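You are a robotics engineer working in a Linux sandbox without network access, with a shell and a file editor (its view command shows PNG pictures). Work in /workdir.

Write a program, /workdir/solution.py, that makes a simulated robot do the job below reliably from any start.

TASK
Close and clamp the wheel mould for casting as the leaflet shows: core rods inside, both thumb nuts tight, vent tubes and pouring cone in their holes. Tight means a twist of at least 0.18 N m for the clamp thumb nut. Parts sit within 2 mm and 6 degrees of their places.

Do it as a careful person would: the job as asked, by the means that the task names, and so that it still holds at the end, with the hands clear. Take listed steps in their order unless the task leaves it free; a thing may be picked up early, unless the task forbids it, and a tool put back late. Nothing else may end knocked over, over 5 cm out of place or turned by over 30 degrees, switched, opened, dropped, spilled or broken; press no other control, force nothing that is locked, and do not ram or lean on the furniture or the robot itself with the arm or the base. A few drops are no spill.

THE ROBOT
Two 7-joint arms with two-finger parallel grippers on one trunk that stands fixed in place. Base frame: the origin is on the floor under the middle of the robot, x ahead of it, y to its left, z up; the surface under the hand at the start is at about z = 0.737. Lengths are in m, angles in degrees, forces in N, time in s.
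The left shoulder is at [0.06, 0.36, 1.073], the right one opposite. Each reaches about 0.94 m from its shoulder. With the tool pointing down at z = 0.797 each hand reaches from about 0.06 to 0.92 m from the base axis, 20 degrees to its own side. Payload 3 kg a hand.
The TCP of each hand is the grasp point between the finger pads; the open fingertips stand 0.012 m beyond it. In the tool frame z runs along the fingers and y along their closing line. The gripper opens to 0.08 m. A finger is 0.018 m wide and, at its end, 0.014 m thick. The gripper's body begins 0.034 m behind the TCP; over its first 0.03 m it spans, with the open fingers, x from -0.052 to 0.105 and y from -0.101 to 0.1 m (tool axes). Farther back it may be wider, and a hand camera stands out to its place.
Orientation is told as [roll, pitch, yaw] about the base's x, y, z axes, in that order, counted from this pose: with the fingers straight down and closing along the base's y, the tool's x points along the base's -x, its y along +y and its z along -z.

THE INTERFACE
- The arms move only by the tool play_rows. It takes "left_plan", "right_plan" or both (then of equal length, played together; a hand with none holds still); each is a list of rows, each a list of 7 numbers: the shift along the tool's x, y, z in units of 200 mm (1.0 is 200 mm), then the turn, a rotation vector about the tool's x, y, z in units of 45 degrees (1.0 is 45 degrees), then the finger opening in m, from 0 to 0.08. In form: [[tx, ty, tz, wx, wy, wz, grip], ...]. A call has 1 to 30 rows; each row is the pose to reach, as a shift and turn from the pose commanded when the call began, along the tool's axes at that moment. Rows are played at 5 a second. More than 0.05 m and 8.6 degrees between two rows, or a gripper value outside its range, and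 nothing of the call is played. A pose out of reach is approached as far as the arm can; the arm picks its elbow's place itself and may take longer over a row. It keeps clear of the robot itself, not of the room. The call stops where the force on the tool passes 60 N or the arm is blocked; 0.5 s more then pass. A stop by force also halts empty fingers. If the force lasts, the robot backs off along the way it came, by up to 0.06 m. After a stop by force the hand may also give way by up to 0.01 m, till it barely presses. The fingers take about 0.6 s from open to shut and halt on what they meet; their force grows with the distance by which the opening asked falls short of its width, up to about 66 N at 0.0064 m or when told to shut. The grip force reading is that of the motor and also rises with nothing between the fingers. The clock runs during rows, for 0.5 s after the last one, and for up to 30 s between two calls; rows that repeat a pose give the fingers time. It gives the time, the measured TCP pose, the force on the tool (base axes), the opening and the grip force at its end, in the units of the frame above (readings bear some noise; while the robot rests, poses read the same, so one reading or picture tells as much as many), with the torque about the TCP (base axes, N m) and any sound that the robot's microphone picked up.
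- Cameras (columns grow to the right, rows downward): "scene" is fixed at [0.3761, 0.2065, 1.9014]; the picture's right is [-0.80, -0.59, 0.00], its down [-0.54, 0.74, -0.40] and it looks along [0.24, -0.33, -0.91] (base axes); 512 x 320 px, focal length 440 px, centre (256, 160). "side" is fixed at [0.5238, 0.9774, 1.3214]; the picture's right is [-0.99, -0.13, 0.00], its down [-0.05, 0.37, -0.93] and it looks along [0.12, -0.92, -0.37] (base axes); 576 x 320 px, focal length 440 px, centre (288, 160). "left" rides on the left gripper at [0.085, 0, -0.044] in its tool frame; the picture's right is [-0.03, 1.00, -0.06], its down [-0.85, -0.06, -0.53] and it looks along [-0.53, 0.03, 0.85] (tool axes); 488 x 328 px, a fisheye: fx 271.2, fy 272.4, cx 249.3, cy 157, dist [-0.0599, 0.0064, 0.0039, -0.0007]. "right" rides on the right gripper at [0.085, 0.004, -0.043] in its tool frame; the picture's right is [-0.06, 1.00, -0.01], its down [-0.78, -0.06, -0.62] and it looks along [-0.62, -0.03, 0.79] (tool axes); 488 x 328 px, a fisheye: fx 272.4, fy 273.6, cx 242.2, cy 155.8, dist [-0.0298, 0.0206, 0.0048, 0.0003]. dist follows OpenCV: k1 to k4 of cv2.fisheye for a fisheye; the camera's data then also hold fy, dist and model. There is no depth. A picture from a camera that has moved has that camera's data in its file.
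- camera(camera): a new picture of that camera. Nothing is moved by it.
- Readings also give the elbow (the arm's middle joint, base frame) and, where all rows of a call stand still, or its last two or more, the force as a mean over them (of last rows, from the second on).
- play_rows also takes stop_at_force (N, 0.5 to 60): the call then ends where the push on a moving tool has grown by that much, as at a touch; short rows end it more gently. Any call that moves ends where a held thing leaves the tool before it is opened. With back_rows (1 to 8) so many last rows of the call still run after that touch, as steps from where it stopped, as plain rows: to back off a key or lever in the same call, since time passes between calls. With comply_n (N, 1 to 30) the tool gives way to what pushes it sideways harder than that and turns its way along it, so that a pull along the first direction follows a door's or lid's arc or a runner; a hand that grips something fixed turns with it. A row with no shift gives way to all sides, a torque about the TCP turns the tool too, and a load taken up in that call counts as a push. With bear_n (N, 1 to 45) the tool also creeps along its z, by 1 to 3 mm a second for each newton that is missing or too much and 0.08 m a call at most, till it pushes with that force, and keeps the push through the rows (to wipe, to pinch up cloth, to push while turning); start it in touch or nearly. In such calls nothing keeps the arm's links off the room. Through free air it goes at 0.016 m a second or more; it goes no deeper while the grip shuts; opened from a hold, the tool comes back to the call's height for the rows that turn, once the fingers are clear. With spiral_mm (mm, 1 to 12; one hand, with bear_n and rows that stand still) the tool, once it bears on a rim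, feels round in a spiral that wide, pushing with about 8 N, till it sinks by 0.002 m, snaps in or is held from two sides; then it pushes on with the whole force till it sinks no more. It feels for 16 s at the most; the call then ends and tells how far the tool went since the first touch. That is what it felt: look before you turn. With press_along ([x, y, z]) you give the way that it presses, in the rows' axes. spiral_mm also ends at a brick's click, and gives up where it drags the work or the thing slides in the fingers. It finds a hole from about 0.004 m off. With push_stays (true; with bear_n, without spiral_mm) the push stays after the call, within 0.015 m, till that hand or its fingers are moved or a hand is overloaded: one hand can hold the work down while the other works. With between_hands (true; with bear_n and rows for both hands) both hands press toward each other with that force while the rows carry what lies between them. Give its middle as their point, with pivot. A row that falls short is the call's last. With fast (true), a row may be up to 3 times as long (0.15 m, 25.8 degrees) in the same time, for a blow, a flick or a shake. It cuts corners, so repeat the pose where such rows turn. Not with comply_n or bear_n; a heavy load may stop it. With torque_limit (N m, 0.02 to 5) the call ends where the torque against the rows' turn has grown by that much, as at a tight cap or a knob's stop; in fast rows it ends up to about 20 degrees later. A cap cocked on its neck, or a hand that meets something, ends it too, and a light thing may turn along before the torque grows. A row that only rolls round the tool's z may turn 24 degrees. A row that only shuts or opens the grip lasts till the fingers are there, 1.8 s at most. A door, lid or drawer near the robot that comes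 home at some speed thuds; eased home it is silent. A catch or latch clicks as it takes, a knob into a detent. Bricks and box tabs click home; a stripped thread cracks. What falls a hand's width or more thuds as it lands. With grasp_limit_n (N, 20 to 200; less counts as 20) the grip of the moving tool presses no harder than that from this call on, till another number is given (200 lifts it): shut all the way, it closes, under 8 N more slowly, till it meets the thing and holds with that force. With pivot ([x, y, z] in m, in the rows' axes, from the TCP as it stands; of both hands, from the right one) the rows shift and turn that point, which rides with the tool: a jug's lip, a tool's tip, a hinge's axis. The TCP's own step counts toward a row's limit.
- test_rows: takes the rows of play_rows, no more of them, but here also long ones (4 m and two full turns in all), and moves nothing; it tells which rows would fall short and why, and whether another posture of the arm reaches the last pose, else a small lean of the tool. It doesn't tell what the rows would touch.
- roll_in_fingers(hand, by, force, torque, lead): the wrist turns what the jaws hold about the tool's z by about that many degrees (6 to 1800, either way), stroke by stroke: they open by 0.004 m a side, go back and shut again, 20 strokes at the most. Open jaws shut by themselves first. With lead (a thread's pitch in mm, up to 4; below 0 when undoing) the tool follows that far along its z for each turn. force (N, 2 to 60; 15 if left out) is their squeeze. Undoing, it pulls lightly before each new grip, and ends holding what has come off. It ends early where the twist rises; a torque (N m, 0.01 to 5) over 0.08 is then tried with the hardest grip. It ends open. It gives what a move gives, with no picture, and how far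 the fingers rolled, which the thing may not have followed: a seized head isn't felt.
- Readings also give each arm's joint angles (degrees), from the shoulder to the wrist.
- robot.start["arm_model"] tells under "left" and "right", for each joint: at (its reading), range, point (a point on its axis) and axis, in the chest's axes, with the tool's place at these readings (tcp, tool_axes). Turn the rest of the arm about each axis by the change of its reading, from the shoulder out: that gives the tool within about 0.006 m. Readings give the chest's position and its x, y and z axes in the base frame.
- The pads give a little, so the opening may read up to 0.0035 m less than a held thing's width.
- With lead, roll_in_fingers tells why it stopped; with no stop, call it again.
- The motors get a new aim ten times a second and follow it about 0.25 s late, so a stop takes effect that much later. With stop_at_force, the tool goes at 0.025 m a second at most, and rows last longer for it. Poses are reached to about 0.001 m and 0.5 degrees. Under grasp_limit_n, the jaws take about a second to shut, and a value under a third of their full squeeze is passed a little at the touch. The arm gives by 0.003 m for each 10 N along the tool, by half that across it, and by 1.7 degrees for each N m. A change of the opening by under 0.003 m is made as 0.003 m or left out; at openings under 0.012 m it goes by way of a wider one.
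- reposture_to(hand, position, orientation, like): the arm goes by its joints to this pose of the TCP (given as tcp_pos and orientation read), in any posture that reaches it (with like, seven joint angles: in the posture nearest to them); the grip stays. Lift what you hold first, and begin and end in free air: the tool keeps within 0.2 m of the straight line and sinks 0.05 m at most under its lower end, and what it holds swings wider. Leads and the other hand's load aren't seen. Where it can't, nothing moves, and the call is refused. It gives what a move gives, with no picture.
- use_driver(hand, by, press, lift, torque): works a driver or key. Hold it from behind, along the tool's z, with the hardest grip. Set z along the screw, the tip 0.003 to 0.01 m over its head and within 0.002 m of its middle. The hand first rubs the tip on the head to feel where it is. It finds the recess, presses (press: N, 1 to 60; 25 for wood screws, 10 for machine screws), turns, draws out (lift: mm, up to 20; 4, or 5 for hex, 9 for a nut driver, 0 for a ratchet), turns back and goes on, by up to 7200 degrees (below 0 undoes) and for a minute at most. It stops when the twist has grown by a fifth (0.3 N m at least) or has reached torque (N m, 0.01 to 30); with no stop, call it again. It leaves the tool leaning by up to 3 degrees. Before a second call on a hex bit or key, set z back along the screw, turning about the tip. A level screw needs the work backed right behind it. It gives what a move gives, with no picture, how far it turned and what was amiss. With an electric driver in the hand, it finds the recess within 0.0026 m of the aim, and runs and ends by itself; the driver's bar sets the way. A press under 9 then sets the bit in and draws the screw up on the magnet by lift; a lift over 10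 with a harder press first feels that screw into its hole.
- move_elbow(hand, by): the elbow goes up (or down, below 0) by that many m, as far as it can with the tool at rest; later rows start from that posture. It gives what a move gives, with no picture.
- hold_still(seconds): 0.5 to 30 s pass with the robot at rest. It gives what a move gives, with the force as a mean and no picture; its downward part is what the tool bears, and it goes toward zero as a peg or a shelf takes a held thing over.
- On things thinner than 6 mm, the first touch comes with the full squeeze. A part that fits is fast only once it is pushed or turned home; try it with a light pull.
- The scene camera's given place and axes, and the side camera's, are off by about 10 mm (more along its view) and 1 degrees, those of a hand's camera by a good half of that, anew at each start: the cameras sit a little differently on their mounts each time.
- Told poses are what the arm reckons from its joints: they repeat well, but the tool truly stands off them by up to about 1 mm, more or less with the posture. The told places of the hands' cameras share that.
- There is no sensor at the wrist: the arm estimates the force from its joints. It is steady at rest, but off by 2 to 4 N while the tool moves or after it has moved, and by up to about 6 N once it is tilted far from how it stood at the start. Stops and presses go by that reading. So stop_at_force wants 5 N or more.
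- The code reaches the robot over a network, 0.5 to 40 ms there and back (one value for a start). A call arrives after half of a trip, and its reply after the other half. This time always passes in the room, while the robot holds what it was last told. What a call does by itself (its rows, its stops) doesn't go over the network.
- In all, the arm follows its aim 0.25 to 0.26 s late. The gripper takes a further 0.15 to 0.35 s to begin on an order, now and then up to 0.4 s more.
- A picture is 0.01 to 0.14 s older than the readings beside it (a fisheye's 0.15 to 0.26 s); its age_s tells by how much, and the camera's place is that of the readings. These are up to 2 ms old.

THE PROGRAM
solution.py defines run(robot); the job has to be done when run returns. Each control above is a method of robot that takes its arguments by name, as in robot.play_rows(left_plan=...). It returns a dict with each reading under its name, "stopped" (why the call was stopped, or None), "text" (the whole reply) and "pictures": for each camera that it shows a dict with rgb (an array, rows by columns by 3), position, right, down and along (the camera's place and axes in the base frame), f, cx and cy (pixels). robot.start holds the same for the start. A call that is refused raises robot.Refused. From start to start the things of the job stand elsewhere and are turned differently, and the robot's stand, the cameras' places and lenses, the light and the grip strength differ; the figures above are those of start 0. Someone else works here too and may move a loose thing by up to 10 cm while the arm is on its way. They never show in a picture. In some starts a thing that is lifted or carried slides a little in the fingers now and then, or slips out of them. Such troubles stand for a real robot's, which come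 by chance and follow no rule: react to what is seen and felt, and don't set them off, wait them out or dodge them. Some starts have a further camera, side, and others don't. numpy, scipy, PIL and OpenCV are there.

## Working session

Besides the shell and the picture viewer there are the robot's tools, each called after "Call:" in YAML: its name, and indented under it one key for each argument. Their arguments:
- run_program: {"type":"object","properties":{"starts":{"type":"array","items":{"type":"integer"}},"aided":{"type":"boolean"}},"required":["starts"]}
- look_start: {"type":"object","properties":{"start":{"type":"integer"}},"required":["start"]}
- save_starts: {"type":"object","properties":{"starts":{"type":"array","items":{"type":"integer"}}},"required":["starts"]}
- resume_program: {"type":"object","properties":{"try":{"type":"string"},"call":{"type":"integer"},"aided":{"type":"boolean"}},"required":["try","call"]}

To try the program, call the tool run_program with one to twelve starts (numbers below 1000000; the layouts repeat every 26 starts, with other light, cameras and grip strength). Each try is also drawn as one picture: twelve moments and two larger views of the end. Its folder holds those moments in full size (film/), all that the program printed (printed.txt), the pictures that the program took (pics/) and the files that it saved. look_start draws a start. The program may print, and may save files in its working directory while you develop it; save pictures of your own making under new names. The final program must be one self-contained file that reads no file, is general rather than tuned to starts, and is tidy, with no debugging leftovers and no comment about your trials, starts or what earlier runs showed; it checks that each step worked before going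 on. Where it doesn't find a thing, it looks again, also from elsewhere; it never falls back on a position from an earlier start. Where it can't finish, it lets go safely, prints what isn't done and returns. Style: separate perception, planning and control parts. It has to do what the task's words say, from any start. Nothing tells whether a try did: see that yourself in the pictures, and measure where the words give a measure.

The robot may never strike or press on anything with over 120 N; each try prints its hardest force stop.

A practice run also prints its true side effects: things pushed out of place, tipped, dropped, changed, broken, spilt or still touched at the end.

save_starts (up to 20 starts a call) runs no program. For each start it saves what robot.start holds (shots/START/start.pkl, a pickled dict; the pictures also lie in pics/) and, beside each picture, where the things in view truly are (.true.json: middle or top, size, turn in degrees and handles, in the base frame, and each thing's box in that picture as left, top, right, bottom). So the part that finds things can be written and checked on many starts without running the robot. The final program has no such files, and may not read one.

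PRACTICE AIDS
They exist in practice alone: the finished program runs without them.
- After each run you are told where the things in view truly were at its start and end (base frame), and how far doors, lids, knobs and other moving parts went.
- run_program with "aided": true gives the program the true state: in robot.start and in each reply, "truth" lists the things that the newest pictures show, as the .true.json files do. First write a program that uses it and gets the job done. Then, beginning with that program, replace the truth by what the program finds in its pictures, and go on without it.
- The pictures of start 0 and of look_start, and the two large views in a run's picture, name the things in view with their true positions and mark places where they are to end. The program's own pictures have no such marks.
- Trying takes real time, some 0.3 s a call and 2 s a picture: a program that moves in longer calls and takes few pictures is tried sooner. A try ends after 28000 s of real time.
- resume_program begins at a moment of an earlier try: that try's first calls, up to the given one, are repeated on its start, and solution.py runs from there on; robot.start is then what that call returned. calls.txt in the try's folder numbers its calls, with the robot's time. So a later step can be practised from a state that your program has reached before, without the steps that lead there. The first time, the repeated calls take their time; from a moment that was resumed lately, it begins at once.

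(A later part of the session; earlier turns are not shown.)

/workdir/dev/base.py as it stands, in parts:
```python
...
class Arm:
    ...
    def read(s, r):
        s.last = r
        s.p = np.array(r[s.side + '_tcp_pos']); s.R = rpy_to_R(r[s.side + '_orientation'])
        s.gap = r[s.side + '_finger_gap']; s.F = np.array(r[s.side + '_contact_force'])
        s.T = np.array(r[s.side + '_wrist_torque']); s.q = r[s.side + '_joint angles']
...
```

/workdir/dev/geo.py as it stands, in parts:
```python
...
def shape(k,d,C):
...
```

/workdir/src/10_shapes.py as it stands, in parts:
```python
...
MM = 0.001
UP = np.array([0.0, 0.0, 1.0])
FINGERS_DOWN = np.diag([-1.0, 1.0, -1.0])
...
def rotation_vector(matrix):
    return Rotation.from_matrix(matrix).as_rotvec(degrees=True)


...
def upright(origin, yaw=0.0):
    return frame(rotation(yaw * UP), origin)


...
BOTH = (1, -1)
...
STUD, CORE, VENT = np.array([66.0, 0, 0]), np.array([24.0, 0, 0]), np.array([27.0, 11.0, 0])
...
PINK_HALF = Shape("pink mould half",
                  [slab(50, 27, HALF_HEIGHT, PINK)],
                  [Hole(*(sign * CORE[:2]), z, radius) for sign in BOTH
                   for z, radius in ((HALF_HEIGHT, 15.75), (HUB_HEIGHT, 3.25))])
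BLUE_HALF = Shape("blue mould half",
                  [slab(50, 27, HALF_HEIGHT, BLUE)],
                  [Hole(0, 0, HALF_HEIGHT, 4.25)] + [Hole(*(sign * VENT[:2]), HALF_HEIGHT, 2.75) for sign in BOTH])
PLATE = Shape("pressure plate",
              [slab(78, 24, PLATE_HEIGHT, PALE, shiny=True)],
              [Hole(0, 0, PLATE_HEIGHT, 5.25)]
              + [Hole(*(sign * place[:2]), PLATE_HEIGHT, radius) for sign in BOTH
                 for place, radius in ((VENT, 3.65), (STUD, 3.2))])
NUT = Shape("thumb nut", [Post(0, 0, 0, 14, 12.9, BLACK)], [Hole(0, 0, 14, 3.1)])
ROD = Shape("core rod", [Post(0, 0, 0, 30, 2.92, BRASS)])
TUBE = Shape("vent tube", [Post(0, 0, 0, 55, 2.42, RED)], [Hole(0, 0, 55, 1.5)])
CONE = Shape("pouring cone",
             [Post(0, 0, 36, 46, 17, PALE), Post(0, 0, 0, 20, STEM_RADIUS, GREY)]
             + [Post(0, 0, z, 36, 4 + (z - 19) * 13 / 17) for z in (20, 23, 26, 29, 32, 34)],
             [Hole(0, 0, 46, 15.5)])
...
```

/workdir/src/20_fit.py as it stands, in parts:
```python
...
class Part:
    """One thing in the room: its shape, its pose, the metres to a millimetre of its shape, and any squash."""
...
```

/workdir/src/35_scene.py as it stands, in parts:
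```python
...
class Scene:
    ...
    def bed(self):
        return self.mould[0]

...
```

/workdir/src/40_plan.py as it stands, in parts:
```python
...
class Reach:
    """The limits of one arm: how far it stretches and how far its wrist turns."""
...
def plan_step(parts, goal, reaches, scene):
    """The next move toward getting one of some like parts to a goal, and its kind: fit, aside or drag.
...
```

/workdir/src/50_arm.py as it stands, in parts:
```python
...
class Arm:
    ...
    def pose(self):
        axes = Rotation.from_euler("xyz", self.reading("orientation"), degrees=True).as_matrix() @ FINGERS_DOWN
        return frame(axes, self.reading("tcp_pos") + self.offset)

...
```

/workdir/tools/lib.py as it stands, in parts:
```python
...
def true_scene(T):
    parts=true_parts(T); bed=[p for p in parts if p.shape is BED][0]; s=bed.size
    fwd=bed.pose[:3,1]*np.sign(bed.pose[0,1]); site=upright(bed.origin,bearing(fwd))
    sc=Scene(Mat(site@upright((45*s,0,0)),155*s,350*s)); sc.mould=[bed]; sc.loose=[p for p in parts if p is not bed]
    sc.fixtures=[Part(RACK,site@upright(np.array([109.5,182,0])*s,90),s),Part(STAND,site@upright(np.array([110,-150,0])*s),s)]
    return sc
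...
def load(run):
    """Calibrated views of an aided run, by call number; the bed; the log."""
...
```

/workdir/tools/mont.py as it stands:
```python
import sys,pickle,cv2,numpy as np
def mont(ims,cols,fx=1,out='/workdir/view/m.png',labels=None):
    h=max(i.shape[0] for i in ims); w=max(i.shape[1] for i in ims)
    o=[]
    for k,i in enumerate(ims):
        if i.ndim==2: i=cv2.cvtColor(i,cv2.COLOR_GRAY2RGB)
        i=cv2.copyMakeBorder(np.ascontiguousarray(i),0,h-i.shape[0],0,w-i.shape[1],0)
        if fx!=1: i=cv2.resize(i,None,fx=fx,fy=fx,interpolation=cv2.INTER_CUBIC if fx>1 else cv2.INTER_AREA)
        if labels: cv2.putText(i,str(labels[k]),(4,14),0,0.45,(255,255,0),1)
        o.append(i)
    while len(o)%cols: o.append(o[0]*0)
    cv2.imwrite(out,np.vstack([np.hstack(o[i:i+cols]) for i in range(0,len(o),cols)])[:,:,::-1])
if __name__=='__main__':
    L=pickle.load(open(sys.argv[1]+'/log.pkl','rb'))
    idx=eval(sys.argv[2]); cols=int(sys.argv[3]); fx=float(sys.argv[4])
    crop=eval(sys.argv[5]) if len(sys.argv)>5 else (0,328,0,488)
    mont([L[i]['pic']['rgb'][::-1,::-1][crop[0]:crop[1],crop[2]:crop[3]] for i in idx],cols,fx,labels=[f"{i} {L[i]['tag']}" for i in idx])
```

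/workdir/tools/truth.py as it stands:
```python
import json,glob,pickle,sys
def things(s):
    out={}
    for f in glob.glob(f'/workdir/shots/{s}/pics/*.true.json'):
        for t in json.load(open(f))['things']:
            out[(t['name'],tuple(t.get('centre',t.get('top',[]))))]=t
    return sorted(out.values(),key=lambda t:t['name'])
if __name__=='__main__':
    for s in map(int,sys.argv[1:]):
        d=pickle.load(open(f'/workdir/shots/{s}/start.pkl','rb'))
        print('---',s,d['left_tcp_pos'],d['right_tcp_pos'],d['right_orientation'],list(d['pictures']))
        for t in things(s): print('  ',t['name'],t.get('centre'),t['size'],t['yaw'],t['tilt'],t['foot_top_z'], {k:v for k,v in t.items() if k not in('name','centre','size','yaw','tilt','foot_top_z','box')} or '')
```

```bash
cd /workdir && cat src/55_hand.py src/60_job.py dev/wrap.py
```

```text
PECKS = 24


class Search:
    """Where a hole may lie against where it was seen. A camera judges less well along x, the way it looks."""

    def __init__(self):
        self.places = grid(np.eye(4), 3 * MM, 3 * MM, 0.1 * MM)
        self.chance = (1 + ((self.places / [0.9 * MM, 0.55 * MM, 1]) ** 2).sum(2)) ** -3

    def best(self):
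        return self.places.reshape(-1, 3)[cv2.GaussianBlur(self.chance, (0, 0), 2.2).argmax()]

    def missed(self, place):
        distance = np.linalg.norm((self.places - place)[..., :2], axis=2)
        self.chance *= 1 - 0.95 * np.exp(-(distance / (0.38 * MM)) ** 4)


def least_rise(idle, loaded):
    """How far the latest torque readings surely lie over the idle ones, given their noise."""
    return max(np.mean(loaded[-count:]) - np.mean(idle) - 0.1 * np.sqrt(1 / count + 1 / len(idle))
               for count in range(1, min(len(loaded), 12) + 1))


class Hand(Arm):
    """An arm that knows the scene and handles its parts. The load is told in the tool's frame."""

    THREAD_LEAD = 1.0 * MM / 360

    def __init__(self, robot, side, readings, scene):
        super().__init__(robot, side, readings)
        self.scene, self.load, self.grip = scene, None, None

    def level(self, *tools):
        """The height at which the hand and its load pass over everything."""
        points = np.vstack([HAND_CORNERS, 0.014 * UP] + ([self.load.skin()] if self.load else []))
        return self.scene.top() + 0.012 - min((points @ tool[2, :3]).min() for tool in tools)

    def over(self, tool):
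        return self.reach.nearest(at_height(tool, max(tool[2, 3], self.level(tool))))

    def go(self, tool):
        self.travel(tool, self.level(self.aim, tool))

    def view_from(self, tool):
        self.go(self.over(tool))
        return self.look()

    def park(self):
        place = transform(self.scene.mat.pose, (-0.28, 0.38 * self.reach.outward, 0.22))
        if np.linalg.norm(place - self.aim[:3, 3]) > 0.04:
            self.go(tool_pose(place, 0))

    def calibrate(self, bed):
        """Look at the bed from many sides, to learn how the camera sits."""
        views, inward = [], -self.reach.outward
        for ahead, aside, height, yaw, lean in ((30, 0, 160, 0, 0), (40, 0, 95, 0, 0), (60, 0, 105, 0, 25),
                                                (0, 0, 100, 0, -20), (0, -20, 95, -30, 0), (0, 30, 95, 90, 0),
                                                (-20, 10, 95, 155, 0)):
            place = bed.origin + np.array([ahead, aside * inward, height]) * MM
            views.append(self.view_from(tool_pose(place, yaw * inward, lean)))
            calibrate(bed, views, 30, (8, 6, 4, 3, 2, 2))
        share = calibrate(bed, views, 0, (2, 2, 2))
        note(self.side, 'calibrated', round(share, 2), bed.origin / MM, bed.size / MM, err(bed))
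        if share < 0.5:
            raise Setback(f"the {self.side} camera does not show the bed clearly")

    def measure_mould(self, tool):
        """Find the mould anew, as it slides easily, from over the pose in which the hand will work on it."""
        scene, views = self.scene, []
        for height in (0.03, 0.0):
            views.append(self.view_from(shifted(self.over(tool), height * UP)))
            share = fit(scene.mould, views, scene.things(), spread(5, 0.4, 0.02, 4), 14 if height else 0,
                        (8, 5, 3, 2, 2))
        for part in scene.mould:
            if not part.shape.round:
                fit([part], views, scene.things(), spread(0.3, 0.1, 0.02, 0.3), 0, (2, 2))
        note('  mould', round(share, 2), *[(p.shape.name[:4], err(p)) for p in scene.mould if not p.shape.round])
        if share < 0.4:
            raise Setback("the mould is not where it was")
        return views

    def locate(self, part, grip):
        """Look at a loose part from two places, side by side over it."""
        tool, things = self.over(part.pose @ grip.hold), self.scene.things()
        views = [self.view_from(shifted(tool, aside * tool[:3, 1])) for aside in (0.045, -0.045)]
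        share = fit([part], views, things, spread(3, 0.5, 0.05, 0.01 if part.shape.round else 3), 8)
        note('  located', round(share, 2), err(part))
        if share < 0.4:
            raise Setback(f"the {part.shape.name} is not where it was")
        return views

    def holds(self, part):
        return -4 * MM < self.gap - width_of(part) < 1.5 * MM and self.gap > 1.5 * MM

    def close_on(self, part, force):
        self.set_opening(0, grasp_limit_n=force)
        if not self.holds(part):
            raise Setback(f"the fingers missed the {part.shape.name}")

    def lower_onto(self, tool):
        if not self.descend(tool[2, 3], stride=4 * MM):
            raise Setback(f"the {self.side} hand touched something on its way down")

    def take(self, part, grip):
        """Grip a loose part and lift it."""
        views, things, self.grip = self.locate(part, grip), self.scene.things(), grip
        clear = (part.skin()[:, 2].max() + 0.022 - (part.pose @ grip.hold)[2, 3]) * UP
        doubt = spread(1, 0.3, 0.05, 0.01 if part.shape.round else 1)
        self.set_opening(grip.opening)
        self.go(shifted(part.pose @ grip.hold, clear))
        views.append(self.look())
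        fit([part], views, things, doubt, 0, (3, 2, 2))
        note('  hover', round(support([part], views[-1:], things), 2), err(part))
        if support([part], views[-1:], things) < 0.3:
            raise Setback(f"the {part.shape.name} is not where it was")
        tool = part.pose @ grip.hold
        self.settle(shifted(tool, clear), tool[:3, 3] + clear, 0.4 * MM, 0.4)
        self.lower_onto(tool)
        self.move(self.aim)
        fit([part], views + [self.look()], things, doubt, 0, (2, 2))
        self.close_on(part, 20 if part.shape in (PINK_HALF, BLUE_HALF) else 40)
        note('  gripped', err(part), round(self.gap / MM, 1), round(width_of(part) / MM, 1), self.reading('gripper_force'), self.reading('contact_force'))
        self.scene.loose.remove(part)
        self.load = part.at(inverse(self.pose) @ part.pose)
        if part.shape in (PINK_HALF, BLUE_HALF):
            self.load.squash = min(self.gap / width_of(part), 1.0)
        self.rise(0.02, 4 * MM)

    def check_load(self):
        """See that the load is still in the fingers, and how it lies in them."""
        load = self.load
        if not self.holds(load):
            raise Setback(f"the {load.shape.name} slipped out of the fingers")
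        view = self.look()
        things = self.scene.things()
        part = fit_held(load.at(view.tool @ load.pose), view, things)
        note('  in hand', round(support([part], [view], things), 2), (inverse(load.pose) @ inverse(view.tool) @ part.pose)[:3, 3] / MM, rotation_vector((inverse(load.pose) @ inverse(view.tool) @ part.pose)[:3, :3]), err(part), round(self.gap / MM, 1))
        load.pose = inverse(view.tool) @ part.pose

    def press(self, seat):
        """Lower the load toward its seat till it goes no farther. Tells how far over the seat it stands."""
        height = np.inf
        for force in (7.0, 10.0, 10.0, 10.0):
            self.descend((seat @ inverse(self.load.pose))[2, 3] - 0.01, force)
            before, height = height, (self.pose @ self.load.pose - seat)[2, 3]
            note('    down', (self.pose @ self.load.pose - seat)[:3, 3] / MM, self.reading('contact_force'))
            if before - height < 0.7 * MM or height < 0.7 * MM or self.load.shape is NUT:
                break
        return height

    def insert(self, seat, depth):
        """Put the load into a seat that it enters `depth` higher, by lifting it and trying beside each miss."""
        search, shape = Search(), self.load.shape
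        clear = (depth + (4 if shape.round else 3) * MM) * UP
        self.go(shifted(seat @ inverse(self.load.pose), clear + 0.012 * UP))
        for _ in range(PECKS):
            self.check_load()
            tool = seat @ inverse(self.load.pose)
            axes = rotation(self.reach.angles(tool)[2] * UP)
            above = shifted(tool, clear + axes @ search.best())
            self.move(shifted(above, 5 * MM * UP), above, stride=4 * MM, rest=1)
            self.settle(above, seat[:3, 3] + clear, 0.2 * MM, 0.6 if shape.round else 0.15)
            note('   peck', _, search.best()[:2] / MM, ((self.pose @ self.load.pose - seat)[:3, 3] @ axes)[:2] / MM, 'depth', round(depth / MM, 1))
            if self.press(seat) < (4.5 if shape.round else 2.2) * MM:
                return
            search.missed((self.pose @ self.load.pose - seat)[:3, 3] @ axes)
            self.move(at_height(self.aim, max(above[2, 3], self.aim[2, 3] + 3 * MM)), stride=4 * MM, rest=3)
        raise Setback(f"the {shape.name} would not go in")

    def let_go(self):
        """Open the fingers and lift the hand. Tells where the load was left."""
        load, self.load = self.load, None
        part = load and Part(load.shape, self.pose @ load.pose, load.size)
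        self.set_opening(self.grip.opening)
        self.rise(max(self.level(self.aim) - self.aim[2, 3], 0.01))
        self.opening, self.grip = 0.08, None
        return part

    def set_down(self, spot):
        self.go(shifted(spot @ inverse(self.load.pose), 0.015 * UP))
        self.check_load()
        self.move(shifted(spot @ inverse(self.load.pose), 0.008 * UP), rest=1)
        self.press(spot)
        self.scene.loose.append(self.let_go())

    def roll(self, by, lead=0.0, **options):
        """Turn the tool clockwise about its own axis, sinking by `lead` for each degree."""
        turns = np.linspace(0, by, int(abs(by) / 22) + 2)[1:]
        return self.play([self.aim @ upright(lead * turn * UP, turn) for turn in turns], **options)

    def screw(self, nut, turn):
        """Turn a free-running nut that lies between the fingers, stroke by stroke. The fingers end open."""
        while turn > 0:
            if self.opening:
                self.roll(self.reach.wrist_turn(self.aim) - 90)
                self.close_on(nut, 30)
            stroke = np.clip(self.reach.wrist_turn(self.aim) + 90, 0, turn)
            free = self.roll(stroke, self.THREAD_LEAD, torque_limit=0.4)
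            note('    stroke', round(stroke), free, self.reading('wrist_torque')[2], self.reading('contact_force'), true_of(nut)['foot_top_z'])
            self.set_opening(self.grip.opening)
            turn = turn - stroke if free else 0

    def straddle(self, part, grip):
        """Bring the open fingers round a part of the mould."""
        self.grip = grip
        self.set_opening(grip.opening)
        self.go(shifted(part.pose @ grip.hold, 0.025 * UP))
        self.lower_onto(part.pose @ grip.hold)

    def tighten(self, nut, twist):
        """Turn a nut in short strokes till it surely resists with a twist, and then by one stroke more."""
        idle, loaded, tight = [], [], 0
        for _ in range(24):
            idle.append(self.reading("wrist_torque")[2])
            self.close_on(nut, 200)
            for _ in range(3):
                self.roll(20, self.THREAD_LEAD / 2)
                loaded.append(self.reading("wrist_torque")[2])
                if loaded[-1] - np.mean(idle) > 2.5 * twist:
                    break
            note('    tight', np.array(idle[-2:]), np.array(loaded[-3:]), self.reading('gripper_force'), true_of(nut)['yaw'], true_of(nut)['foot_top_z'], true_of(self.scene.bed)['yaw'])
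            turn = 20 * (_ + 1)
            self.set_opening(self.grip.opening)
            idle.append(self.reading("wrist_torque")[2])
            tight += least_rise(idle, loaded) > twist
            if tight == 2:
                return
            self.roll(-turn)
        raise Setback("a thumb nut does not get tight")


# ======================================================================================================
# The job
# ======================================================================================================

# A step of the leaflet: the part, the part that takes it, the place of its foot there, and where it enters.
Step = namedtuple("Step", "shape host seat entry")
CLOSING = [Step(PINK_HALF, BED, BED_FLOOR * UP, FENCE_TOP),
           *[Step(ROD, PINK_HALF, sign * CORE + 2.8 * UP, HUB_HEIGHT) for sign in BOTH],
           Step(BLUE_HALF, PINK_HALF, HALF_HEIGHT * UP, 2.8 + ROD.height),
           Step(PLATE, BED, (BED_FLOOR + 2 * HALF_HEIGHT) * UP, STUD_TOP),
           *[Step(NUT, BED, sign * STUD + (STUD_TOP - 1) * UP, STUD_TOP) for sign in BOTH]]
VENTING = [*[Step(TUBE, BLUE_HALF, sign * VENT + 7.5 * UP, HALF_HEIGHT + PLATE_HEIGHT) for sign in BOTH],
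           Step(CONE, BLUE_HALF, 7.5 * UP, HALF_HEIGHT + PLATE_HEIGHT)]
SURVEY = ((-0.08, 0.08, 0), (0.08, 0.06, -90), (0.05, 0.27, -90), (-0.08, 0.27, 0))
TABLE_HEIGHT = 0.737
TIGHT = 0.18
ATTEMPTS = 6


class Job:
    def __init__(self, robot):
        self.robot, readings = robot, dict(robot.start)
        self.scene = Scene(Mat(upright((0.65, 0, TABLE_HEIGHT + 0.008)), 0.15, 0.35))
        self.hands = {side: Hand(robot, side, readings, self.scene) for side in ("left", "right")}
        self.reaches = {side: hand.reach for side, hand in self.hands.items()}

    def use(self, side):
        """One hand, with the other out of its way."""
        for hand in self.hands.values():
            if hand.side != side:
                hand.park()
        return self.hands[side]

    def find_work(self):
        """Find the mat and the bed, and calibrate both hands on the bed so that they agree there."""
        scene, pictures = self.scene, self.robot.start["pictures"]
        views = [View(pictures["scene"], Mount(told_pose(pictures["scene"])), np.eye(4))]
        views += [View(pictures[side], hand.mount, hand.pose, hand.gap) for side, hand in self.hands.items()]
        scene.mat = find_mat(views, scene.mat.pose)
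        first = self.use("left")
        view = first.view_from(tool_pose(transform(scene.mat.pose, (-0.07, 0, 0.18)), 0))
        scene.mould = [find_bed(view, scene.mat)]
        first.calibrate(scene.bed)
        scene.mat = scene.mat._replace(pose=at_height(scene.mat.pose, scene.bed.origin[2]))
        second, twin = self.use("right"), scene.bed.at(scene.bed.pose)
        second.calibrate(twin)
        second.offset = scene.bed.origin - twin.origin
        second.aim = shifted(second.aim, second.offset)

    def survey(self):
        """Look over the whole mat for the loose parts."""
        scene, views = self.scene, []
        for side in ("right", "left"):
            hand = self.use(side)
            for ahead, aside, yaw in SURVEY:
                pose = tool_pose((ahead, aside * hand.reach.outward, 0.176), yaw * hand.reach.outward)
                views.append(hand.view_from(scene.mat.pose @ pose))
        scene.mat = find_mat(views, scene.mat.pose) or scene.mat
        found = find_parts(views, scene)
        scene.fixtures = [part for part in found if part.shape in (RACK, STAND)]
        scene.loose = [part for part in found if part not in scene.fixtures]
        note('survey', scene.mat.half_depth, scene.mat.half_length, *[(p.shape.name[-4:], err(p)) for p in scene.loose])

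    def fetch(self, step):
        """Take a step's part in a grip that suits its seat. Tells the hand and the seat's pose."""
        scene = self.scene
        host = scene.fitted(step.host)[0]
        for _ in range(4):
            parts = [part for part in scene.loose if part.shape is step.shape]
            if not parts:
                raise Setback(f"the {step.shape.name} is not to be seen")
            plan, final = plan_step(parts, host.pose @ upright(step.seat * host.size), self.reaches, scene)
            note('=====', step.shape.name, plan.part.shape.name, final, plan.side, round(plan.cost, 1), *[self.reaches[plan.side].angles(p @ plan.grip.hold).round() for p in (plan.start, plan.goal)])
            hand, seat = self.use(plan.side), inverse(host.pose) @ plan.goal
            if final:
                hand.measure_mould(plan.goal @ plan.grip.hold)
            plan.part.pose = plan.start
            hand.take(plan.part, plan.grip)
            if final:
                return hand, host.pose @ seat
            hand.set_down(plan.goal)
        raise Setback(f"the {step.shape.name} cannot be taken")

    def fit_part(self, step):
        """Put a part into its seat, and see that it is there."""
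        scene = self.scene
        hand, seat = self.fetch(step)
        part = Part(step.shape, seat, scene.bed.size)
        hand.insert(seat, (step.entry - step.seat[2]) * part.size)
        if step.shape is NUT:
            hand.screw(part, 720)
            part.pose = at_height(seat, (hand.pose @ hand.load.pose)[2, 3])
        hand.let_go()
        scene.mould.append(part)
        views = [hand.view_from(hand.aim)]
        fit(scene.mould, views, scene.things(), spread(5, 0.1, 0.02, 4), 14, (8, 5, 3, 2, 2))
        seen = part.at(part.pose)
        share = fit([seen], views, scene.things(part), spread(0.5, 3, 0.3, 0.01 if step.shape.round else 0.5), 8)
        note('  result', round(share, 2), (seen.origin - part.origin) / MM, err(seen), 'true z', (true_of(part)['foot_top_z'][0] - true_of(scene.bed)['foot_top_z'][0]) / part.size)

    def run_down(self):
        """Run the nut that was put on last down to just over the plate."""
        scene = self.scene
        nut, plate = scene.mould[-1], scene.fitted(PLATE)[0]
        hand = self.use("left" if nut.origin[1] > scene.bed.origin[1] else "right")
        nut.pose = upright(nut.origin, hand.reach.easy_yaw(nut.origin))
        grip = grip_on(nut, 0, MARGINS[0])
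        for _ in range(3):
            views = hand.measure_mould(nut.pose @ grip.hold)
            stud = min((scene.bed.to_base(sign * STUD) for sign in BOTH), key=lambda foot: np.linalg.norm(foot - nut.origin))
            nut.pose = at_height(frame(nut.pose[:3, :3], stud), nut.origin[2])
            share = fit([nut], views, scene.things(), spread(FIXED, 3, FIXED, FIXED), 8)
            play = nut.origin[2] - plate.to_base(PLATE_HEIGHT * UP)[2]
            note('  nut over plate', round(share, 2), round(play / MM, 2), err(nut), true_of(nut)['foot_top_z'], true_of(plate)['foot_top_z'])
            if play < 1.3 * MM:
                return
            hand.straddle(nut, grip)
            hand.screw(nut, (play - 0.6 * MM) / hand.THREAD_LEAD)
            nut.pose = shifted(nut.pose, (0.6 * MM - play) * UP)
            hand.let_go()
        raise Setback("a thumb nut does not run down")

    def tighten(self, side):
        """Tighten the nut on one side, while the other hand holds the far end of the plate."""
        scene, worker = self.scene, self.hands[side]
        helper = self.use("left" if side == "right" else "right")
        plate = scene.fitted(PLATE)[0]
        nut = max(scene.fitted(NUT), key=lambda part: part.origin[1] * worker.reach.outward)
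        plate.pose = max(guises(PLATE, plate.pose), key=lambda pose: pose[:3, 0] @ (nut.origin - plate.origin))
        helper.measure_mould(tool_pose(plate.origin, bearing(plate.pose[:3, 0])))
        helper.straddle(plate, grip_on(plate, 30, 2 * MARGINS[0], -68))
        helper.close_on(plate, 40)
        nut.pose = upright(nut.origin, bearing(-plate.pose[:3, 0]) + 30)
        note('===== tighten', side, err(nut), round(helper.gap / MM, 1))
        worker.straddle(nut, grip_on(nut, 0, MARGINS[0]))
        worker.tighten(nut, TIGHT)
        worker.let_go()
        worker.park()
        helper.let_go()

    def free_hands(self):
        """Put down what a hand still holds, and lift the hands."""
        for side, hand in self.hands.items():
            if hand.load and hand.holds(hand.load):
                poses = [pose for spot in free_spots(hand.load, self.scene) for pose in guises(hand.load.shape, spot)]
                obstacles, hold = self.scene.obstacles(), inverse(hand.load.pose)
                hand.set_down(min(poses, key=lambda pose: pose_cost(hand.reach, pose @ hold, hand.grip.opening, obstacles, self.scene.floor)))
            if hand.grip:
                hand.let_go()

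    def persist(self, action, *arguments):
        """Do something. After a setback, look at everything again and start it anew."""
        for attempt in range(ATTEMPTS):
            try:
                if attempt:
                    self.free_hands()
                    self.survey()
                return action(*arguments)
            except Setback as setback:
                print(f"Setback: {setback}.")
                note('SETBACK', setback)
        raise Setback("too many setbacks")

    def run(self):
        self.find_work()
        self.survey()
        for step in CLOSING:
            self.persist(self.fit_part, step)
            if step.shape is NUT:
                self.persist(self.run_down)
        for side in ("right", "left", "right"):
            self.persist(self.tighten, side)
        for step in VENTING:
            self.persist(self.fit_part, step)


def run(robot):
    job = Job(robot)
    try:
        job.run()
    except Setback as setback:
        print(setback)
    job.free_hands()
    for hand in job.hands.values():
        hand.park()


import pickle as _pk, time as _tm, traceback as _tb
np.set_printoptions(precision=2, suppress=True, linewidth=250)
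_NOTES = open('notes.txt', 'w')
class Tap:
    """Development only: records every call."""
    def __init__(s, robot):
        if 'left' not in robot.start['pictures']:
            for c in ('left', 'right', 'scene'):
                r = robot.camera(camera=c); robot.start['pictures'].update(r['pictures'])
            robot.start['truth'] = r.get('truth')
        s.r = robot; s.start = robot.start; s.Refused = robot.Refused; s.log = [('start', {}, robot.start)]; s.truth = robot.start.get('truth'); s.truths = [s.truth]
    def __getattr__(s, n):
        def f(**kw):
            r = getattr(s.r, n)(**kw); s.log.append((n, kw, r))
            if r.get('truth'):
                s.truth = r['truth']
                if n == 'camera': s.truths.append(s.truth)
            odd = [l for l in r['text'].split('\n') if not l.startswith(('left_', 'right_', 'chest', 'clock', 'taken', 'stops so far', 'hardest', 'left joints', 'right joints'))]
            if odd and ('as much as was asked' not in odd[0] or len(odd) > 1): print(f'   [{len(s.log) - 1}] ! {n}', ' | '.join(odd).replace('the commanded pose is now the measured one', '').replace('(the readings are from after the stop)', '')[:330], file=_NOTES, flush=True)
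            return r
        return f
_SH = {'clamp bed': BED, 'pink mould half': PINK_HALF, 'blue mould half': BLUE_HALF, 'pressure plate': PLATE, 'clamp thumb nut': NUT, 'pouring cone': CONE, 'brass core rod': ROD, 'vent tube': TUBE}
def true_of(part):
    c = [t for t in TAP.truth or [] if _SH.get(t['name']) is part.shape]
    return min(c, key=lambda t: np.linalg.norm(t['centre'] - part.middle), default=dict(centre=part.middle, yaw=0, tilt=0, foot_top_z=[0, 0], none=1))
def err(part):
    t = true_of(part)
    if 'none' in t: return '@%.1f,%.1f,%.1f' % tuple(part.origin / MM)
    d = (part.middle - t['centre']) / MM
    return 'e%.1f,%.1f,%.1f' % (d[0], d[1], (part.skin()[:, 2].min() - t['foot_top_z'][0]) / MM) + ('' if part.shape.round else ',y%.1f' % wrapped(bearing(part.pose[:3, 0]) - t['yaw'], 180)) + (f",t{t['tilt']}/{tilt_of(part.pose):.0f}" if t['tilt'] else '')
def note(*a):
    print(f"[{len(TAP.log) - 1} t={[r['clock'] for _, _, r in TAP.log if 'clock' in r][-1]:.0f}]", *[' '.join(map(str, x)) if isinstance(x, tuple) else round(x, 3) if isinstance(x, float) else x for x in a], file=_NOTES, flush=True)
_run = run
def run(robot):
    global TAP
    TAP = Tap(robot); t = _tm.process_time()
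    try:
        _run(TAP)
    except Exception:
        print(_tb.format_exc()); raise
    finally:
        if type(robot).__name__ != 'Replay':
            for n, k, r in TAP.log:
                if n == 'camera': r['pictures'][k['camera']]['rgb'] = None
            _pk.dump(TAP.log, open('log.pkl', 'wb'))
        print('cpu', round(_tm.process_time() - t))
```

```bash
cd /workdir && cat tools/lib.py dev/t11.py dev/t7.py tools/ed.py tools/pics.py dev/ex11.py; ls runs
```

```text
import os; os.environ.setdefault('OPENBLAS_NUM_THREADS','1')
import sys,glob,pickle,time
sys.path.insert(0,'/workdir/tools')
from mont import mont
for _f in sorted(glob.glob('/workdir/src/*.py')): exec(compile(open(_f).read(),_f,'exec'))
np.set_printoptions(precision=2,suppress=True,linewidth=170)
SH={'clamp bed':BED,'pink mould half':PINK_HALF,'blue mould half':BLUE_HALF,'pressure plate':PLATE,'clamp thumb nut':NUT,'pouring cone':CONE,'brass core rod':ROD,'vent tube':TUBE}
def true_parts(T):
    s=[t for t in T if t['name']=='teal project board'][0]['size'][0]/0.7*MM
    return [Part(SH[t['name']],upright(t['centre'][:2]+[t['foot_top_z'][0]],t['yaw']),s) for t in T if t['name'] in SH]
def draw(view,parts,others=None,fx=3,crop=None,flip=True):
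    im=cv2.resize(view.image.clip(0,255).astype('u1'),None,fx=fx,fy=fx,interpolation=cv2.INTER_CUBIC); P=[]
    for p in parts:
        for o in outlines([p],[view],parts if others is None else others):
            off,cl=o.trace(2*o.slack); off=off/o.slack; P.append(o.pixels)
            for a,g in zip(o.pixels,(abs(off)<1)&(cl>.15)): cv2.circle(im,tuple(np.int32((a*fx+(fx-1)/2)*16)),14,(255,255,0) if g else (255,0,255),-1,cv2.LINE_AA,4)
    if crop:
        c=(view.project(parts[0].middle)*fx).astype(int); w,h=crop
        x=int(np.clip(c[0]-w//2,0,im.shape[1]-w)); y=int(np.clip(c[1]-h//2,0,im.shape[0]-h)); im=im[y:y+h,x:x+w]
    return im[::-1,::-1] if flip else im
def true_scene(T):
    parts=true_parts(T); bed=[p for p in parts if p.shape is BED][0]; s=bed.size
    fwd=bed.pose[:3,1]*np.sign(bed.pose[0,1]); site=upright(bed.origin,bearing(fwd))
    sc=Scene(Mat(site@upright((45*s,0,0)),155*s,350*s)); sc.mould=[bed]; sc.loose=[p for p in parts if p is not bed]
    sc.fixtures=[Part(RACK,site@upright(np.array([109.5,182,0])*s,90),s),Part(STAND,site@upright(np.array([110,-150,0])*s),s)]
    return sc
from replay import load_views, load_log, Replay, Done
def note(*a): pass
def load(run):
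    """Calibrated views of an aided run, by call number; the bed; the log."""
    R,arms,V=load_views(run,Arm); f=f'/workdir/cache/{run}.pkl'; os.makedirs('/workdir/cache',exist_ok=True)
    if not os.path.exists(f):
        vs=list(V.values()); bed=[p for p in true_parts(vs[1].truth) if p.shape is BED][0] if vs[1].truth else find_bed(vs[0],Mat(upright(vs[0].tool[:3,3]+(.07,0,-.18)),.15,.35)); beds={}
        for some,sd in ((vs[1:8],.03),(vs[8:15],1e-5)):
            bed=bed.at(bed.pose); beds[some[0].side]=bed
            for k in range(7): calibrate(bed,some[:k+1],30,(8,6,4,3,2,2),sd)
            calibrate(bed,some,0,(2,2,2),sd)
        a,b=beds.values()
        pickle.dump(({s:x.mount.pose for s,x in arms.items()},a.origin-b.origin,a.pose,a.size,vs[8].side),open(f,'wb'))
    mounts,off,pose,size,second=pickle.load(open(f,'rb'))
    for s,a in arms.items(): a.mount.pose=mounts[s]
    for v in V.values():
        if v.side==second: v.tool=shifted(v.tool,off)
    return V,Part(BED,pose,size),R.L
def tparts(T,size): 
    out=[]
    for t in T:
        if t['name'] in SH:
            sh=SH[t['name']]; p=Part(sh,upright(t['centre'][:2]+[t['foot_top_z'][0]],t['yaw']),size); p.t=t; out.append(p)
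    return out
def surveys(run):
    V,bed,L=load(run); ks=list(V); n=8 if int(run.split('_')[0])>=24 else 6
    return [[V[k] for k in ks[15:15+n]],[V[k] for k in ks[-n:]]],bed
def truth_of(views):
    out=[]
    for v in views:
        for t in v.truth:
            if t['name'] in SH and not any(o['name']==t['name'] and np.linalg.norm(np.subtract(o['centre'],t['centre']))<.004 for o in out): out.append(t)
    return out
RUNS24=['24_%d'%s for s in (104,105,110,111,114,117,120,122,126,129)]
exec(open('tools/lib.py').read())
ORDER=[(BLUE_HALF,1),(PINK_HALF,1),(RACK,1),(STAND,1),(PLATE,1),(NUT,2),(CONE,1),(TUBE,2),(ROD,2)]
G=[]
def note(k,name,s,p): p.s=s; G.append(p)
for run in eval(sys.argv[1]):
  S,bed=surveys(run)
  for k in eval(sys.argv[2]):
    views=S[k]; T=truth_of(views); t0=time.time()
    fwd=bed.pose[:3,1]*np.sign(bed.pose[0,1]); mat=find_mat(views,upright(bed.origin,bearing(fwd)))
    known=[bed]+([Part(PINK_HALF,bed.pose@upright(BED_FLOOR*UP*bed.size),bed.size)] if k else [])
    F=Finder(views,mat,bed.size,known); out=[]
    for sh,n in ORDER:
        if k and sh is PINK_HALF: continue
        G.clear(); ps=F.find(sh,n); c=[t for t in T if SH[t['name']] is sh]; o=sh.name.replace(' mould half','').split()[-1][:4]
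        for p in ps:
            t=min(c,key=lambda t:np.linalg.norm(t['centre']-p.middle),default=dict(centre=p.middle,tilt=0)); e=np.linalg.norm(t['centre']-p.middle)/MM
            tt=t['tilt'] if sh is CONE else min(t['tilt'],180-t['tilt']); tl=tilt_of(p.pose)
            o+=f" {p.s*100:.0f}"+(f"[e{e:.0f}]" if e>(3.4 if tt==0 else 6) else '')+(f"[t{tl:.0f}/{tt}]" if abs(tl-tt)>4 else "L" if tt else '')
        if len(ps)<n: o+=' MISS'+str([t['tilt'] for t in c])
        f=[g.s for g in G if not any(g.encloses(p) for p in ps)]
        out.append(o+(f"({max(f)*100:.0f})" if f and max(f)>.4 else ''))
    print(run[3:],k,f'{time.time()-t0:.0f}s {mat.half_depth/bed.size:.0f}x{mat.half_length/bed.size:.0f}',' | '.join(out),flush=True)
exec(open('/workdir/tools/lib.py').read())
from truth import things
for st in eval(sys.argv[1]):
    d=pickle.load(open(f'shots/{st}/start.pkl','rb')); sc=true_scene(things(st)); bed=sc.bed; s=bed.size
    R={k:Reach(d,k) for k in('left','right')}; out=[]; t0=time.time()
    for sh,pl in [(PINK_HALF,10.5*UP)]+[(ROD,k*CORE+13.5*UP) for k in BOTH]+[(BLUE_HALF,28.5*UP),(PLATE,46.5*UP)]+[(NUT,k*STUD+60*UP) for k in BOTH]+[(TUBE,k*VENT+36*UP) for k in BOTH]+[(CONE,36*UP)]:
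        c=[p for p in sc.loose if p.shape is sh]; goal=bed.pose@upright(pl*s)
        if not c: sc.mould.append(Part(sh,goal,s)); continue
        for k in range(4):
            try: P,fin=plan_step(c,goal,R,sc)
            except Setback: out.append(f'{sh.name} NONE'); p=c[0]; break
            p=P.part
            if not fin or P.cost>3.5: out.append(f"{'' if fin else 'STAGE '}{p.shape.name.split()[-1]} {P.side[0]} c{P.cost:.1f} p{-rotation_vector(P.grip.hold[:3,:3]@FINGERS_DOWN)[1]:.0f} a{P.grip.hold[0,3]/MM:.0f} m{(P.grip.opening-width_of(p))/MM:.0f}")
            p.pose=P.goal
            if fin: break
        sc.loose.remove(p); p.pose=goal; sc.mould.append(p)
    print(st,round(time.time()-t0),*out,sep=' | ',flush=True)
def sub(p,*pairs):
    s=open(p).read()
    for a,b in zip(pairs[::2],pairs[1::2]):
        assert s.count(a)==1,(p,a,s.count(a)); s=s.replace(a,b)
    open(p,'w').write(s)
def cut(p,a,b,new):
    s=open(p).read(); i=s.index(a); j=s.index(b,i) if b else len(s); open(p,'w').write(s[:i]+new+s[j:])
"""pics.py RUN 'calls' cols fx [crop]  -- montage of the camera calls (rotated 180)"""
import sys,glob,pickle
sys.path.insert(0,'/workdir/tools')
from mont import mont
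from replay import load_log; L=load_log(sys.argv[1])
cams=[i for i,(n,k,r) in enumerate(L) if n=='camera']
if len(sys.argv)==2: print(cams); sys.exit()
want=eval(sys.argv[2])
idx=[i for i in cams if i in want] if isinstance(want,range) else [max(c for c in cams if c<=w) for w in want]
crop=eval(sys.argv[5]) if len(sys.argv)>5 else (0,328,0,576)
def im(i):
    c=L[i][1]['camera']; a=L[i][2]['pictures'][c]['rgb']
    return (a[::-1,::-1] if c in('left','right') else a)[crop[0]:crop[1],crop[2]:crop[3]]
mont([im(i) for i in idx],int(sys.argv[3]),float(sys.argv[4]),labels=[f"{i} {L[i][1]['camera']}" for i in idx])


def run(robot):
    job = Job(robot); sc = job.scene; job.find_work(); job.survey(); job.persist(job.fit_part, CLOSING[0])
    rng = np.random.default_rng(int(sc.bed.origin[1] * 1e4) % 1000)
    for shape, share in ((TUBE, 0), (ROD, rng.uniform(.6, 1)), (TUBE, rng.uniform(.3, .8)), (ROD, rng.uniform(0, .5)), (CONE, rng.uniform(0, .6)), (NUT, rng.uniform(.3, .9)), (BLUE_HALF if rng.random() < .5 else PLATE, rng.uniform(.3, .8))):
        try:
            goal = sc.bed.pose @ upright(np.array([24 * shape.round, 0, 40 if shape.round else 62]) * sc.bed.size)
            plan, _ = plan_step([p for p in sc.loose if p.shape is shape], goal, job.reaches, sc)
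            hand = job.use(plan.side); plan.part.pose = plan.start; hand.take(plan.part, plan.grip)
            if share:
                end = hand.over(shifted(hand.aim, share * ((plan.goal @ plan.grip.hold) - hand.aim)[:3, 3])); hand.go(end)
            if shape in (TUBE, ROD, CONE): hand.move(turned(hand.aim, 7 * heading(rng.uniform(0, 360)), hand.aim[:3, 3]), rest=1)
            hand.let_go()
        except Setback as e:
            print(e); hand.load = None; job.free_hands()
    job.survey(); print('end', len(TAP.log) - 1)
003_start4
004_start4
005_start24
006_start24
007_start24
008_start24
009_start24
010_start24
011_start24
012_start24
013_start24
014_start24
015_start24
016_start24
017_start24
018_start24
019_start2
020_start2
020_start3
021_start2
021_start4
021_start6
021_start8
022_start6
023_start14
023_start19
023_start5
023_start9
024_start104
024_start105
024_start110
024_start111
024_start114
024_start117
024_start120
024_start122
024_start126
024_start129
```

```bash
cd /workdir && cat > dev/t7.py <<'EOF'
exec(open('/workdir/tools/lib.py').read())
from truth import things
for st in eval(sys.argv[1]):
    d=pickle.load(open(f'shots/{st}/start.pkl','rb')); sc=true_scene(things(st)); bed=sc.bed; s=bed.size
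    R={k:Reach(d,k) for k in('left','right')}; out=[]; t0=time.time()
    for sh,pl in [(PINK_HALF,10.5*UP)]+[(ROD,k*CORE+13.5*UP) for k in BOTH]+[(BLUE_HALF,28.5*UP),(PLATE,46.5*UP)]+[(NUT,k*STUD+60*UP) for k in BOTH]+[(TUBE,k*VENT+36*UP) for k in BOTH]+[(CONE,36*UP)]:
        c=[p for p in sc.loose if p.shape is sh]; goal=bed.pose@upright(pl*s)
        if not c: sc.mould.append(Part(sh,goal,s)); continue
        for k in range(6):
            try: kind,P=plan_step(c,goal,R,sc)
            except Setback: out.append(f'{sh.name} NONE'); p=c[0]; break
            p=P.part
            if kind!='fit' or P.cost>3.5: out.append(f"{'' if kind=='fit' else kind.upper()+' '}{p.shape.name.split()[-1]} {P.side[0]} c{P.cost:.1f} p{-rotation_vector(P.grip.hold[:3,:3]@FINGERS_DOWN)[1]:.0f} a{P.grip.hold[0,3]/MM:.0f} m{(P.grip.opening-P.grip.width)/MM:.0f}")
            p.pose=P.goal
            if kind=='fit': break
        sc.loose.remove(p); p.pose=goal; sc.mould.append(p)
    print(st,round(time.time()-t0),*out,sep=' | ',flush=True)
EOF
(python3 dev/t7.py "range(26)" > /tmp/t7.txt 2>&1 &) ; python3 dev/t11.py "RUNS24" "(1,0)" 2>&1 | tail -30; cat /tmp/t7.txt
```

```text
104 1 21s 151x345 blue 86L(86) | rack 97(97) | stan 92(92) | plat 98(98) | nut 94 89 | cone MISS[82](43) | tube 93L 83L | rod 82L 81
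104 0 12s 151x345 blue 94(94) | pink 92(92) | rack 93(93) | stan 90(90) | plat 100(100) | nut 87 83 | cone 75 | tube 92 88 | rod 85 76
105 1 15s 156x347 blue 68(68) | rack 96(96) | stan 89(89) | plat 99(99) | nut 82 80 | cone 73L | tube 63L 46[e23]L | rod 73L 73L
105 0 12s 152x347 blue 97(97) | pink 93(93) | rack 98(98) | stan 87(87) | plat 99(99) | nut 86 79 | cone 87 | tube 88 83 | rod 72[e10] 67[e10]
110 1 21s 153x346 blue 96(96) | rack 84(84) | stan 95(95) | plat 70L(74) | nut 97 MISS[0, 180](45) | cone 68L | tube 87L 82L | rod 79 75L
110 0 13s 151x346 blue 97(97) | pink 96(96) | rack 90(90) | stan 96(96) | plat 99(99) | nut 96 92 | cone 81 | tube 86 86 | rod 92 73
111 1 22s 152x346 blue 93(93) | rack 95(95) | stan 92(92) | plat 96(96) | nut 97 93 | cone MISS[85] | tube 82L 81L | rod 65 MISS[0, 90](42)
111 0 12s 152x346 blue 90(90) | pink 97(97) | rack 83(83) | stan 93(93) | plat 98(98) | nut 96 86 | cone 79 | tube 89 83 | rod 93 78
114 1 16s 151x347 blue 95(95) | rack 94(94) | stan 87(87) | plat 83(83) | nut 85 81 | cone 70L | tube 81L 79L | rod 90 88
114 0 13s 151x347 blue 89(89) | pink 96(96) | rack 98(98) | stan 95(95) | plat 99(99) | nut 88 86 | cone 81 | tube 87 83 | rod 89 84
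117 1 25s 156x348 blue 95L(95) | rack 97(97) | stan 93(93) | plat 96(96) | nut 90 81 | cone 67L | tube 89L 77L | rod 81 63L
117 0 11s 156x350 blue 96(96) | pink 90(90) | rack 95(95) | stan 84(84) | plat 99(99) | nut 89 82 | cone 86 | tube 87 84 | rod 95 70[e11]
120 1 22s 153x348 blue 87(87) | rack 94(94) | stan 83(83) | plat 52[t34/21](83) | nut 83L 77 | cone MISS[70] | tube 86L 68L | rod 81 66[t85/90]
120 0 12s 153x348 blue 87(87) | pink 93(93) | rack 93(93) | stan 90(90) | plat 100(100) | nut 82 80 | cone 81 | tube 92 91 | rod 78 64[e11][t8/0]
122 1 14s 152x345 blue 88L(88) | rack 98(98) | stan 96(96) | plat 99(99) | nut 89 87 | cone 80L | tube 84L 79L | rod 79 56L
122 0 11s 152x347 blue 92(92) | pink 96(96) | rack 97(97) | stan 95(95) | plat 99(99) | nut 90 81 | cone 79 | tube 86 85 | rod 92 83
126 1 18s 153x345 blue 77(77) | rack 96(96) | stan 92(92) | plat 99(99) | nut 95 93 | cone 74L | tube 71L 67L | rod 65L 63L
126 0 14s 151x345 blue 81(81) | pink 93(93) | rack 89(89) | stan 94(94) | plat 99(99) | nut 95 90 | cone 64 | tube 93 88 | rod 91 76[e9]
129 1 21s 155x349 blue 79(79) | rack 72(72) | stan 80(80) | plat 88(88) | nut 76 74L | cone 61L | tube 68L 64L | rod 73 52[e80][t88/0](48)
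129 0 14s 153x349 blue 78(78) | pink 86(86) | rack 61(61) | stan 83(83) | plat 88(88) | nut 79 75 | cone 71 | tube 81 80 | rod 72 54
0 | 3 | rod r c5.7 p14 a0 m12
1 | 7 | half l c6.0 p-0 a14 m12 | plate l c5.7 p-0 a0 m6 | ASIDE nut l c3.3 p7 a0 m12
2 | 1 | plate l c4.9 p-0 a14 m12
3 | 7 | ASIDE nut r c2.6 p7 a0 m12
4 | 6 | plate l c6.2 p-0 a-15 m12 | ASIDE nut r c7.9 p28 a0 m12
5 | 4
6 | 18 | DRAG plate l c0.5 p-0 a0 m0
7 | 4
8 | 6 | half l c7.2 p-7 a15 m12 | ASIDE nut r c5.4 p20 a0 m12
9 | 3
10 | 3
11 | 8 | ASIDE nut r c2.6 p7 a0 m12
12 | 6 | half r c4.3 p7 a0 m12 | ASIDE nut l c3.1 p7 a0 m12
13 | 5 | half r c7.5 p-0 a30 m12
14 | 4 | plate l c4.3 p-0 a0 m12
15 | 4 | plate r c3.9 p-0 a0 m12
16 | 4 | half r c5.7 p14 a0 m12
17 | 4 | plate r c3.6 p-0 a0 m12
18 | 7 | plate r c12.5 p20 a-29 m12 | ASIDE nut r c2.6 p7 a0 m12 | cone r c5.5 p20 a0 m12
19 | 3
20 | 3
21 | 5 | ASIDE nut r c2.5 p7 a0 m12
22 | 7 | half l c3.7 p-0 a0 m12 | ASIDE nut r c3.2 p7 a0 m12
23 | 4 | cone r c8.3 p31 a0 m12
24 | 3
25 | 5 | half l c3.9 p7 a0 m12 | rod l c4.2 p7 a0 m12 | plate r c8.6 p7 a-14 m12 | tube l c3.8 p7 a0 m12 | cone r c4.8 p14 a0 m12
```

```bash
cd /workdir && cat tools/replay.py; cat > /tmp/a.py <<'EOF'
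import pickle,glob
for f in sorted(glob.glob('runs/0[12]*/log.pkl'))+sorted(glob.glob('runs/0[12]*/*/log.pkl')):
    try: L=pickle.load(open(f,'rb'))
    except Exception as e: continue
    for i,(n,k,r) in enumerate(L):
        if r.get('stopped') and 'as much' not in r['text']:
            s='left' if 'left_plan' in k else 'right'
            print(f[5:18],i,repr(r['stopped'])[:110],[round(L[j][2].get(s+'_finger_gap',-1)*1000,1) for j in range(i-1,min(i+3,len(L)))],[L[j][2].get(s+'_gripper_force') for j in range(i-1,min(i+2,len(L)))])
EOF
python3 /tmp/a.py | tail -30
```

```text
"""Replays a run's log through a program (no checks on the commands), for offline study."""
import glob,pickle,cv2,numpy as np
class Done(BaseException): pass
def load_log(run,pics=True):
    a,_,b=str(run).partition('_'); d=glob.glob(f'/workdir/runs/{int(a):03d}_start{b or "*"}')[0]; L=pickle.load(open(d+'/log.pkl','rb'))
    C=[r['pictures'][k['camera']] for n,k,r in L if n=='camera']
    F=sorted(glob.glob(d+'/pics/*.png'),key=lambda f:int(f.split('/')[-1].split('_')[0]))[-len(C):]
    for c,f in zip(C,F):
        if pics and c['rgb'] is None: c['rgb']=np.ascontiguousarray(cv2.imread(f)[:,:,::-1])
    return L
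class Replay:
    class Refused(Exception): pass
    def __init__(s,run,upto=10**9):
        s.L=load_log(run); s.start=s.L[0][2]; s.i=0; s.upto=upto
    def __getattr__(s,n):
        def f(**kw):
            s.i+=1
            if s.i>=len(s.L) or s.i>s.upto or s.L[s.i][0]!=n: raise Done(f'{s.i} {n}')
            return s.L[s.i][2]
        return f
def load_views(run,Arm):
    """All hand views of a run, by call number, with uncalibrated mounts."""
    R=Replay(run); rd=dict(R.start); arms={s:Arm(R,s,rd) for s in('left','right')}; V={}
    for i,(n,kw,r) in enumerate(R.L):
        if n=='camera':
            if kw['camera'] in arms: R.i=i-1; V[i]=arms[kw['camera']].look(); V[i].side=kw['camera']; V[i].truth=r.get('truth')
        else: rd.update(r)
    return R,arms,V
010_start24/l 172 'stopped in row 3 (right hand): it sank and bears again, or is held from two sides; the commanded pose is now  [-1000, 47.8, -1000, 59.7] [None, 31.9, None]
013_start24/l 228 'the twist at the wrist rose to the torque asked for' [-1000, 59.7, -1000, 59.7] [None, 0.1, None]
013_start24/l 265 'the twist at the wrist rose to the torque asked for' [-1000, 39.7, -1000, 36.7] [None, 0.1, None]
015_start24/l 21 'stopped in row 5 (left hand): the torque grew by the amount asked; the commanded pose is now the measured one [25.1, 25.1, 34.0, 34.0] [32.3, 32.1, 0.1]
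018_start24/l 76 'the twist at the wrist rose to the torque asked for' [35.9, 38.6, 38.6, 38.9] [0.0, 0.1, 0.0]
018_start24/l 77 'the twist at the wrist rose to the torque asked for' [38.6, 38.6, 38.9, -1000] [0.1, 0.0, 0.0]
020_start2/lo 565 'stopped in row 9 (right hand): the held thing left the tool; the commanded pose is now the measured one' [50.0, 29.9, 63.0, 63.0] [22.0, 0.0, 0.0]
020_start3/lo 293 'stopped in row 5 (right hand): the torque grew by the amount asked; the commanded pose is now the measured on [24.1, 24.5, 37.4, 37.4] [27.0, 27.7, 0.0]
020_start3/lo 387 'stopped in row 9 (right hand): the torque grew by the amount asked; the commanded pose is now the measured on [24.1, 24.5, 37.4, 37.4] [23.7, 25.4, 0.0]
021_start2/lo 197 'stopped in row 7 (left hand): the held thing left the tool; the commanded pose is now the measured one' [44.6, 31.7, 0.0, 57.2] [38.1, 0.0, 40.0]
023_start19/l 144 'stopped in row 5 (left hand): the held thing left the tool; the commanded pose is now the measured one' [3.6, 0.0, 17.0, 17.0] [47.9, 26.1, 0.0]
024_start110/ 66 'stopped in row 6 (left hand): the held thing left the tool; the commanded pose is now the measured one' [52.1, 47.3, 65.8, 65.8] [19.8, 0.1, 0.0]
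024_start122/ 147 'stopped in row 6 (left hand): the held thing left the tool; the commanded pose is now the measured one' [4.7, 0.0, 18.0, 18.0] [45.9, 16.8, 0.0]
```

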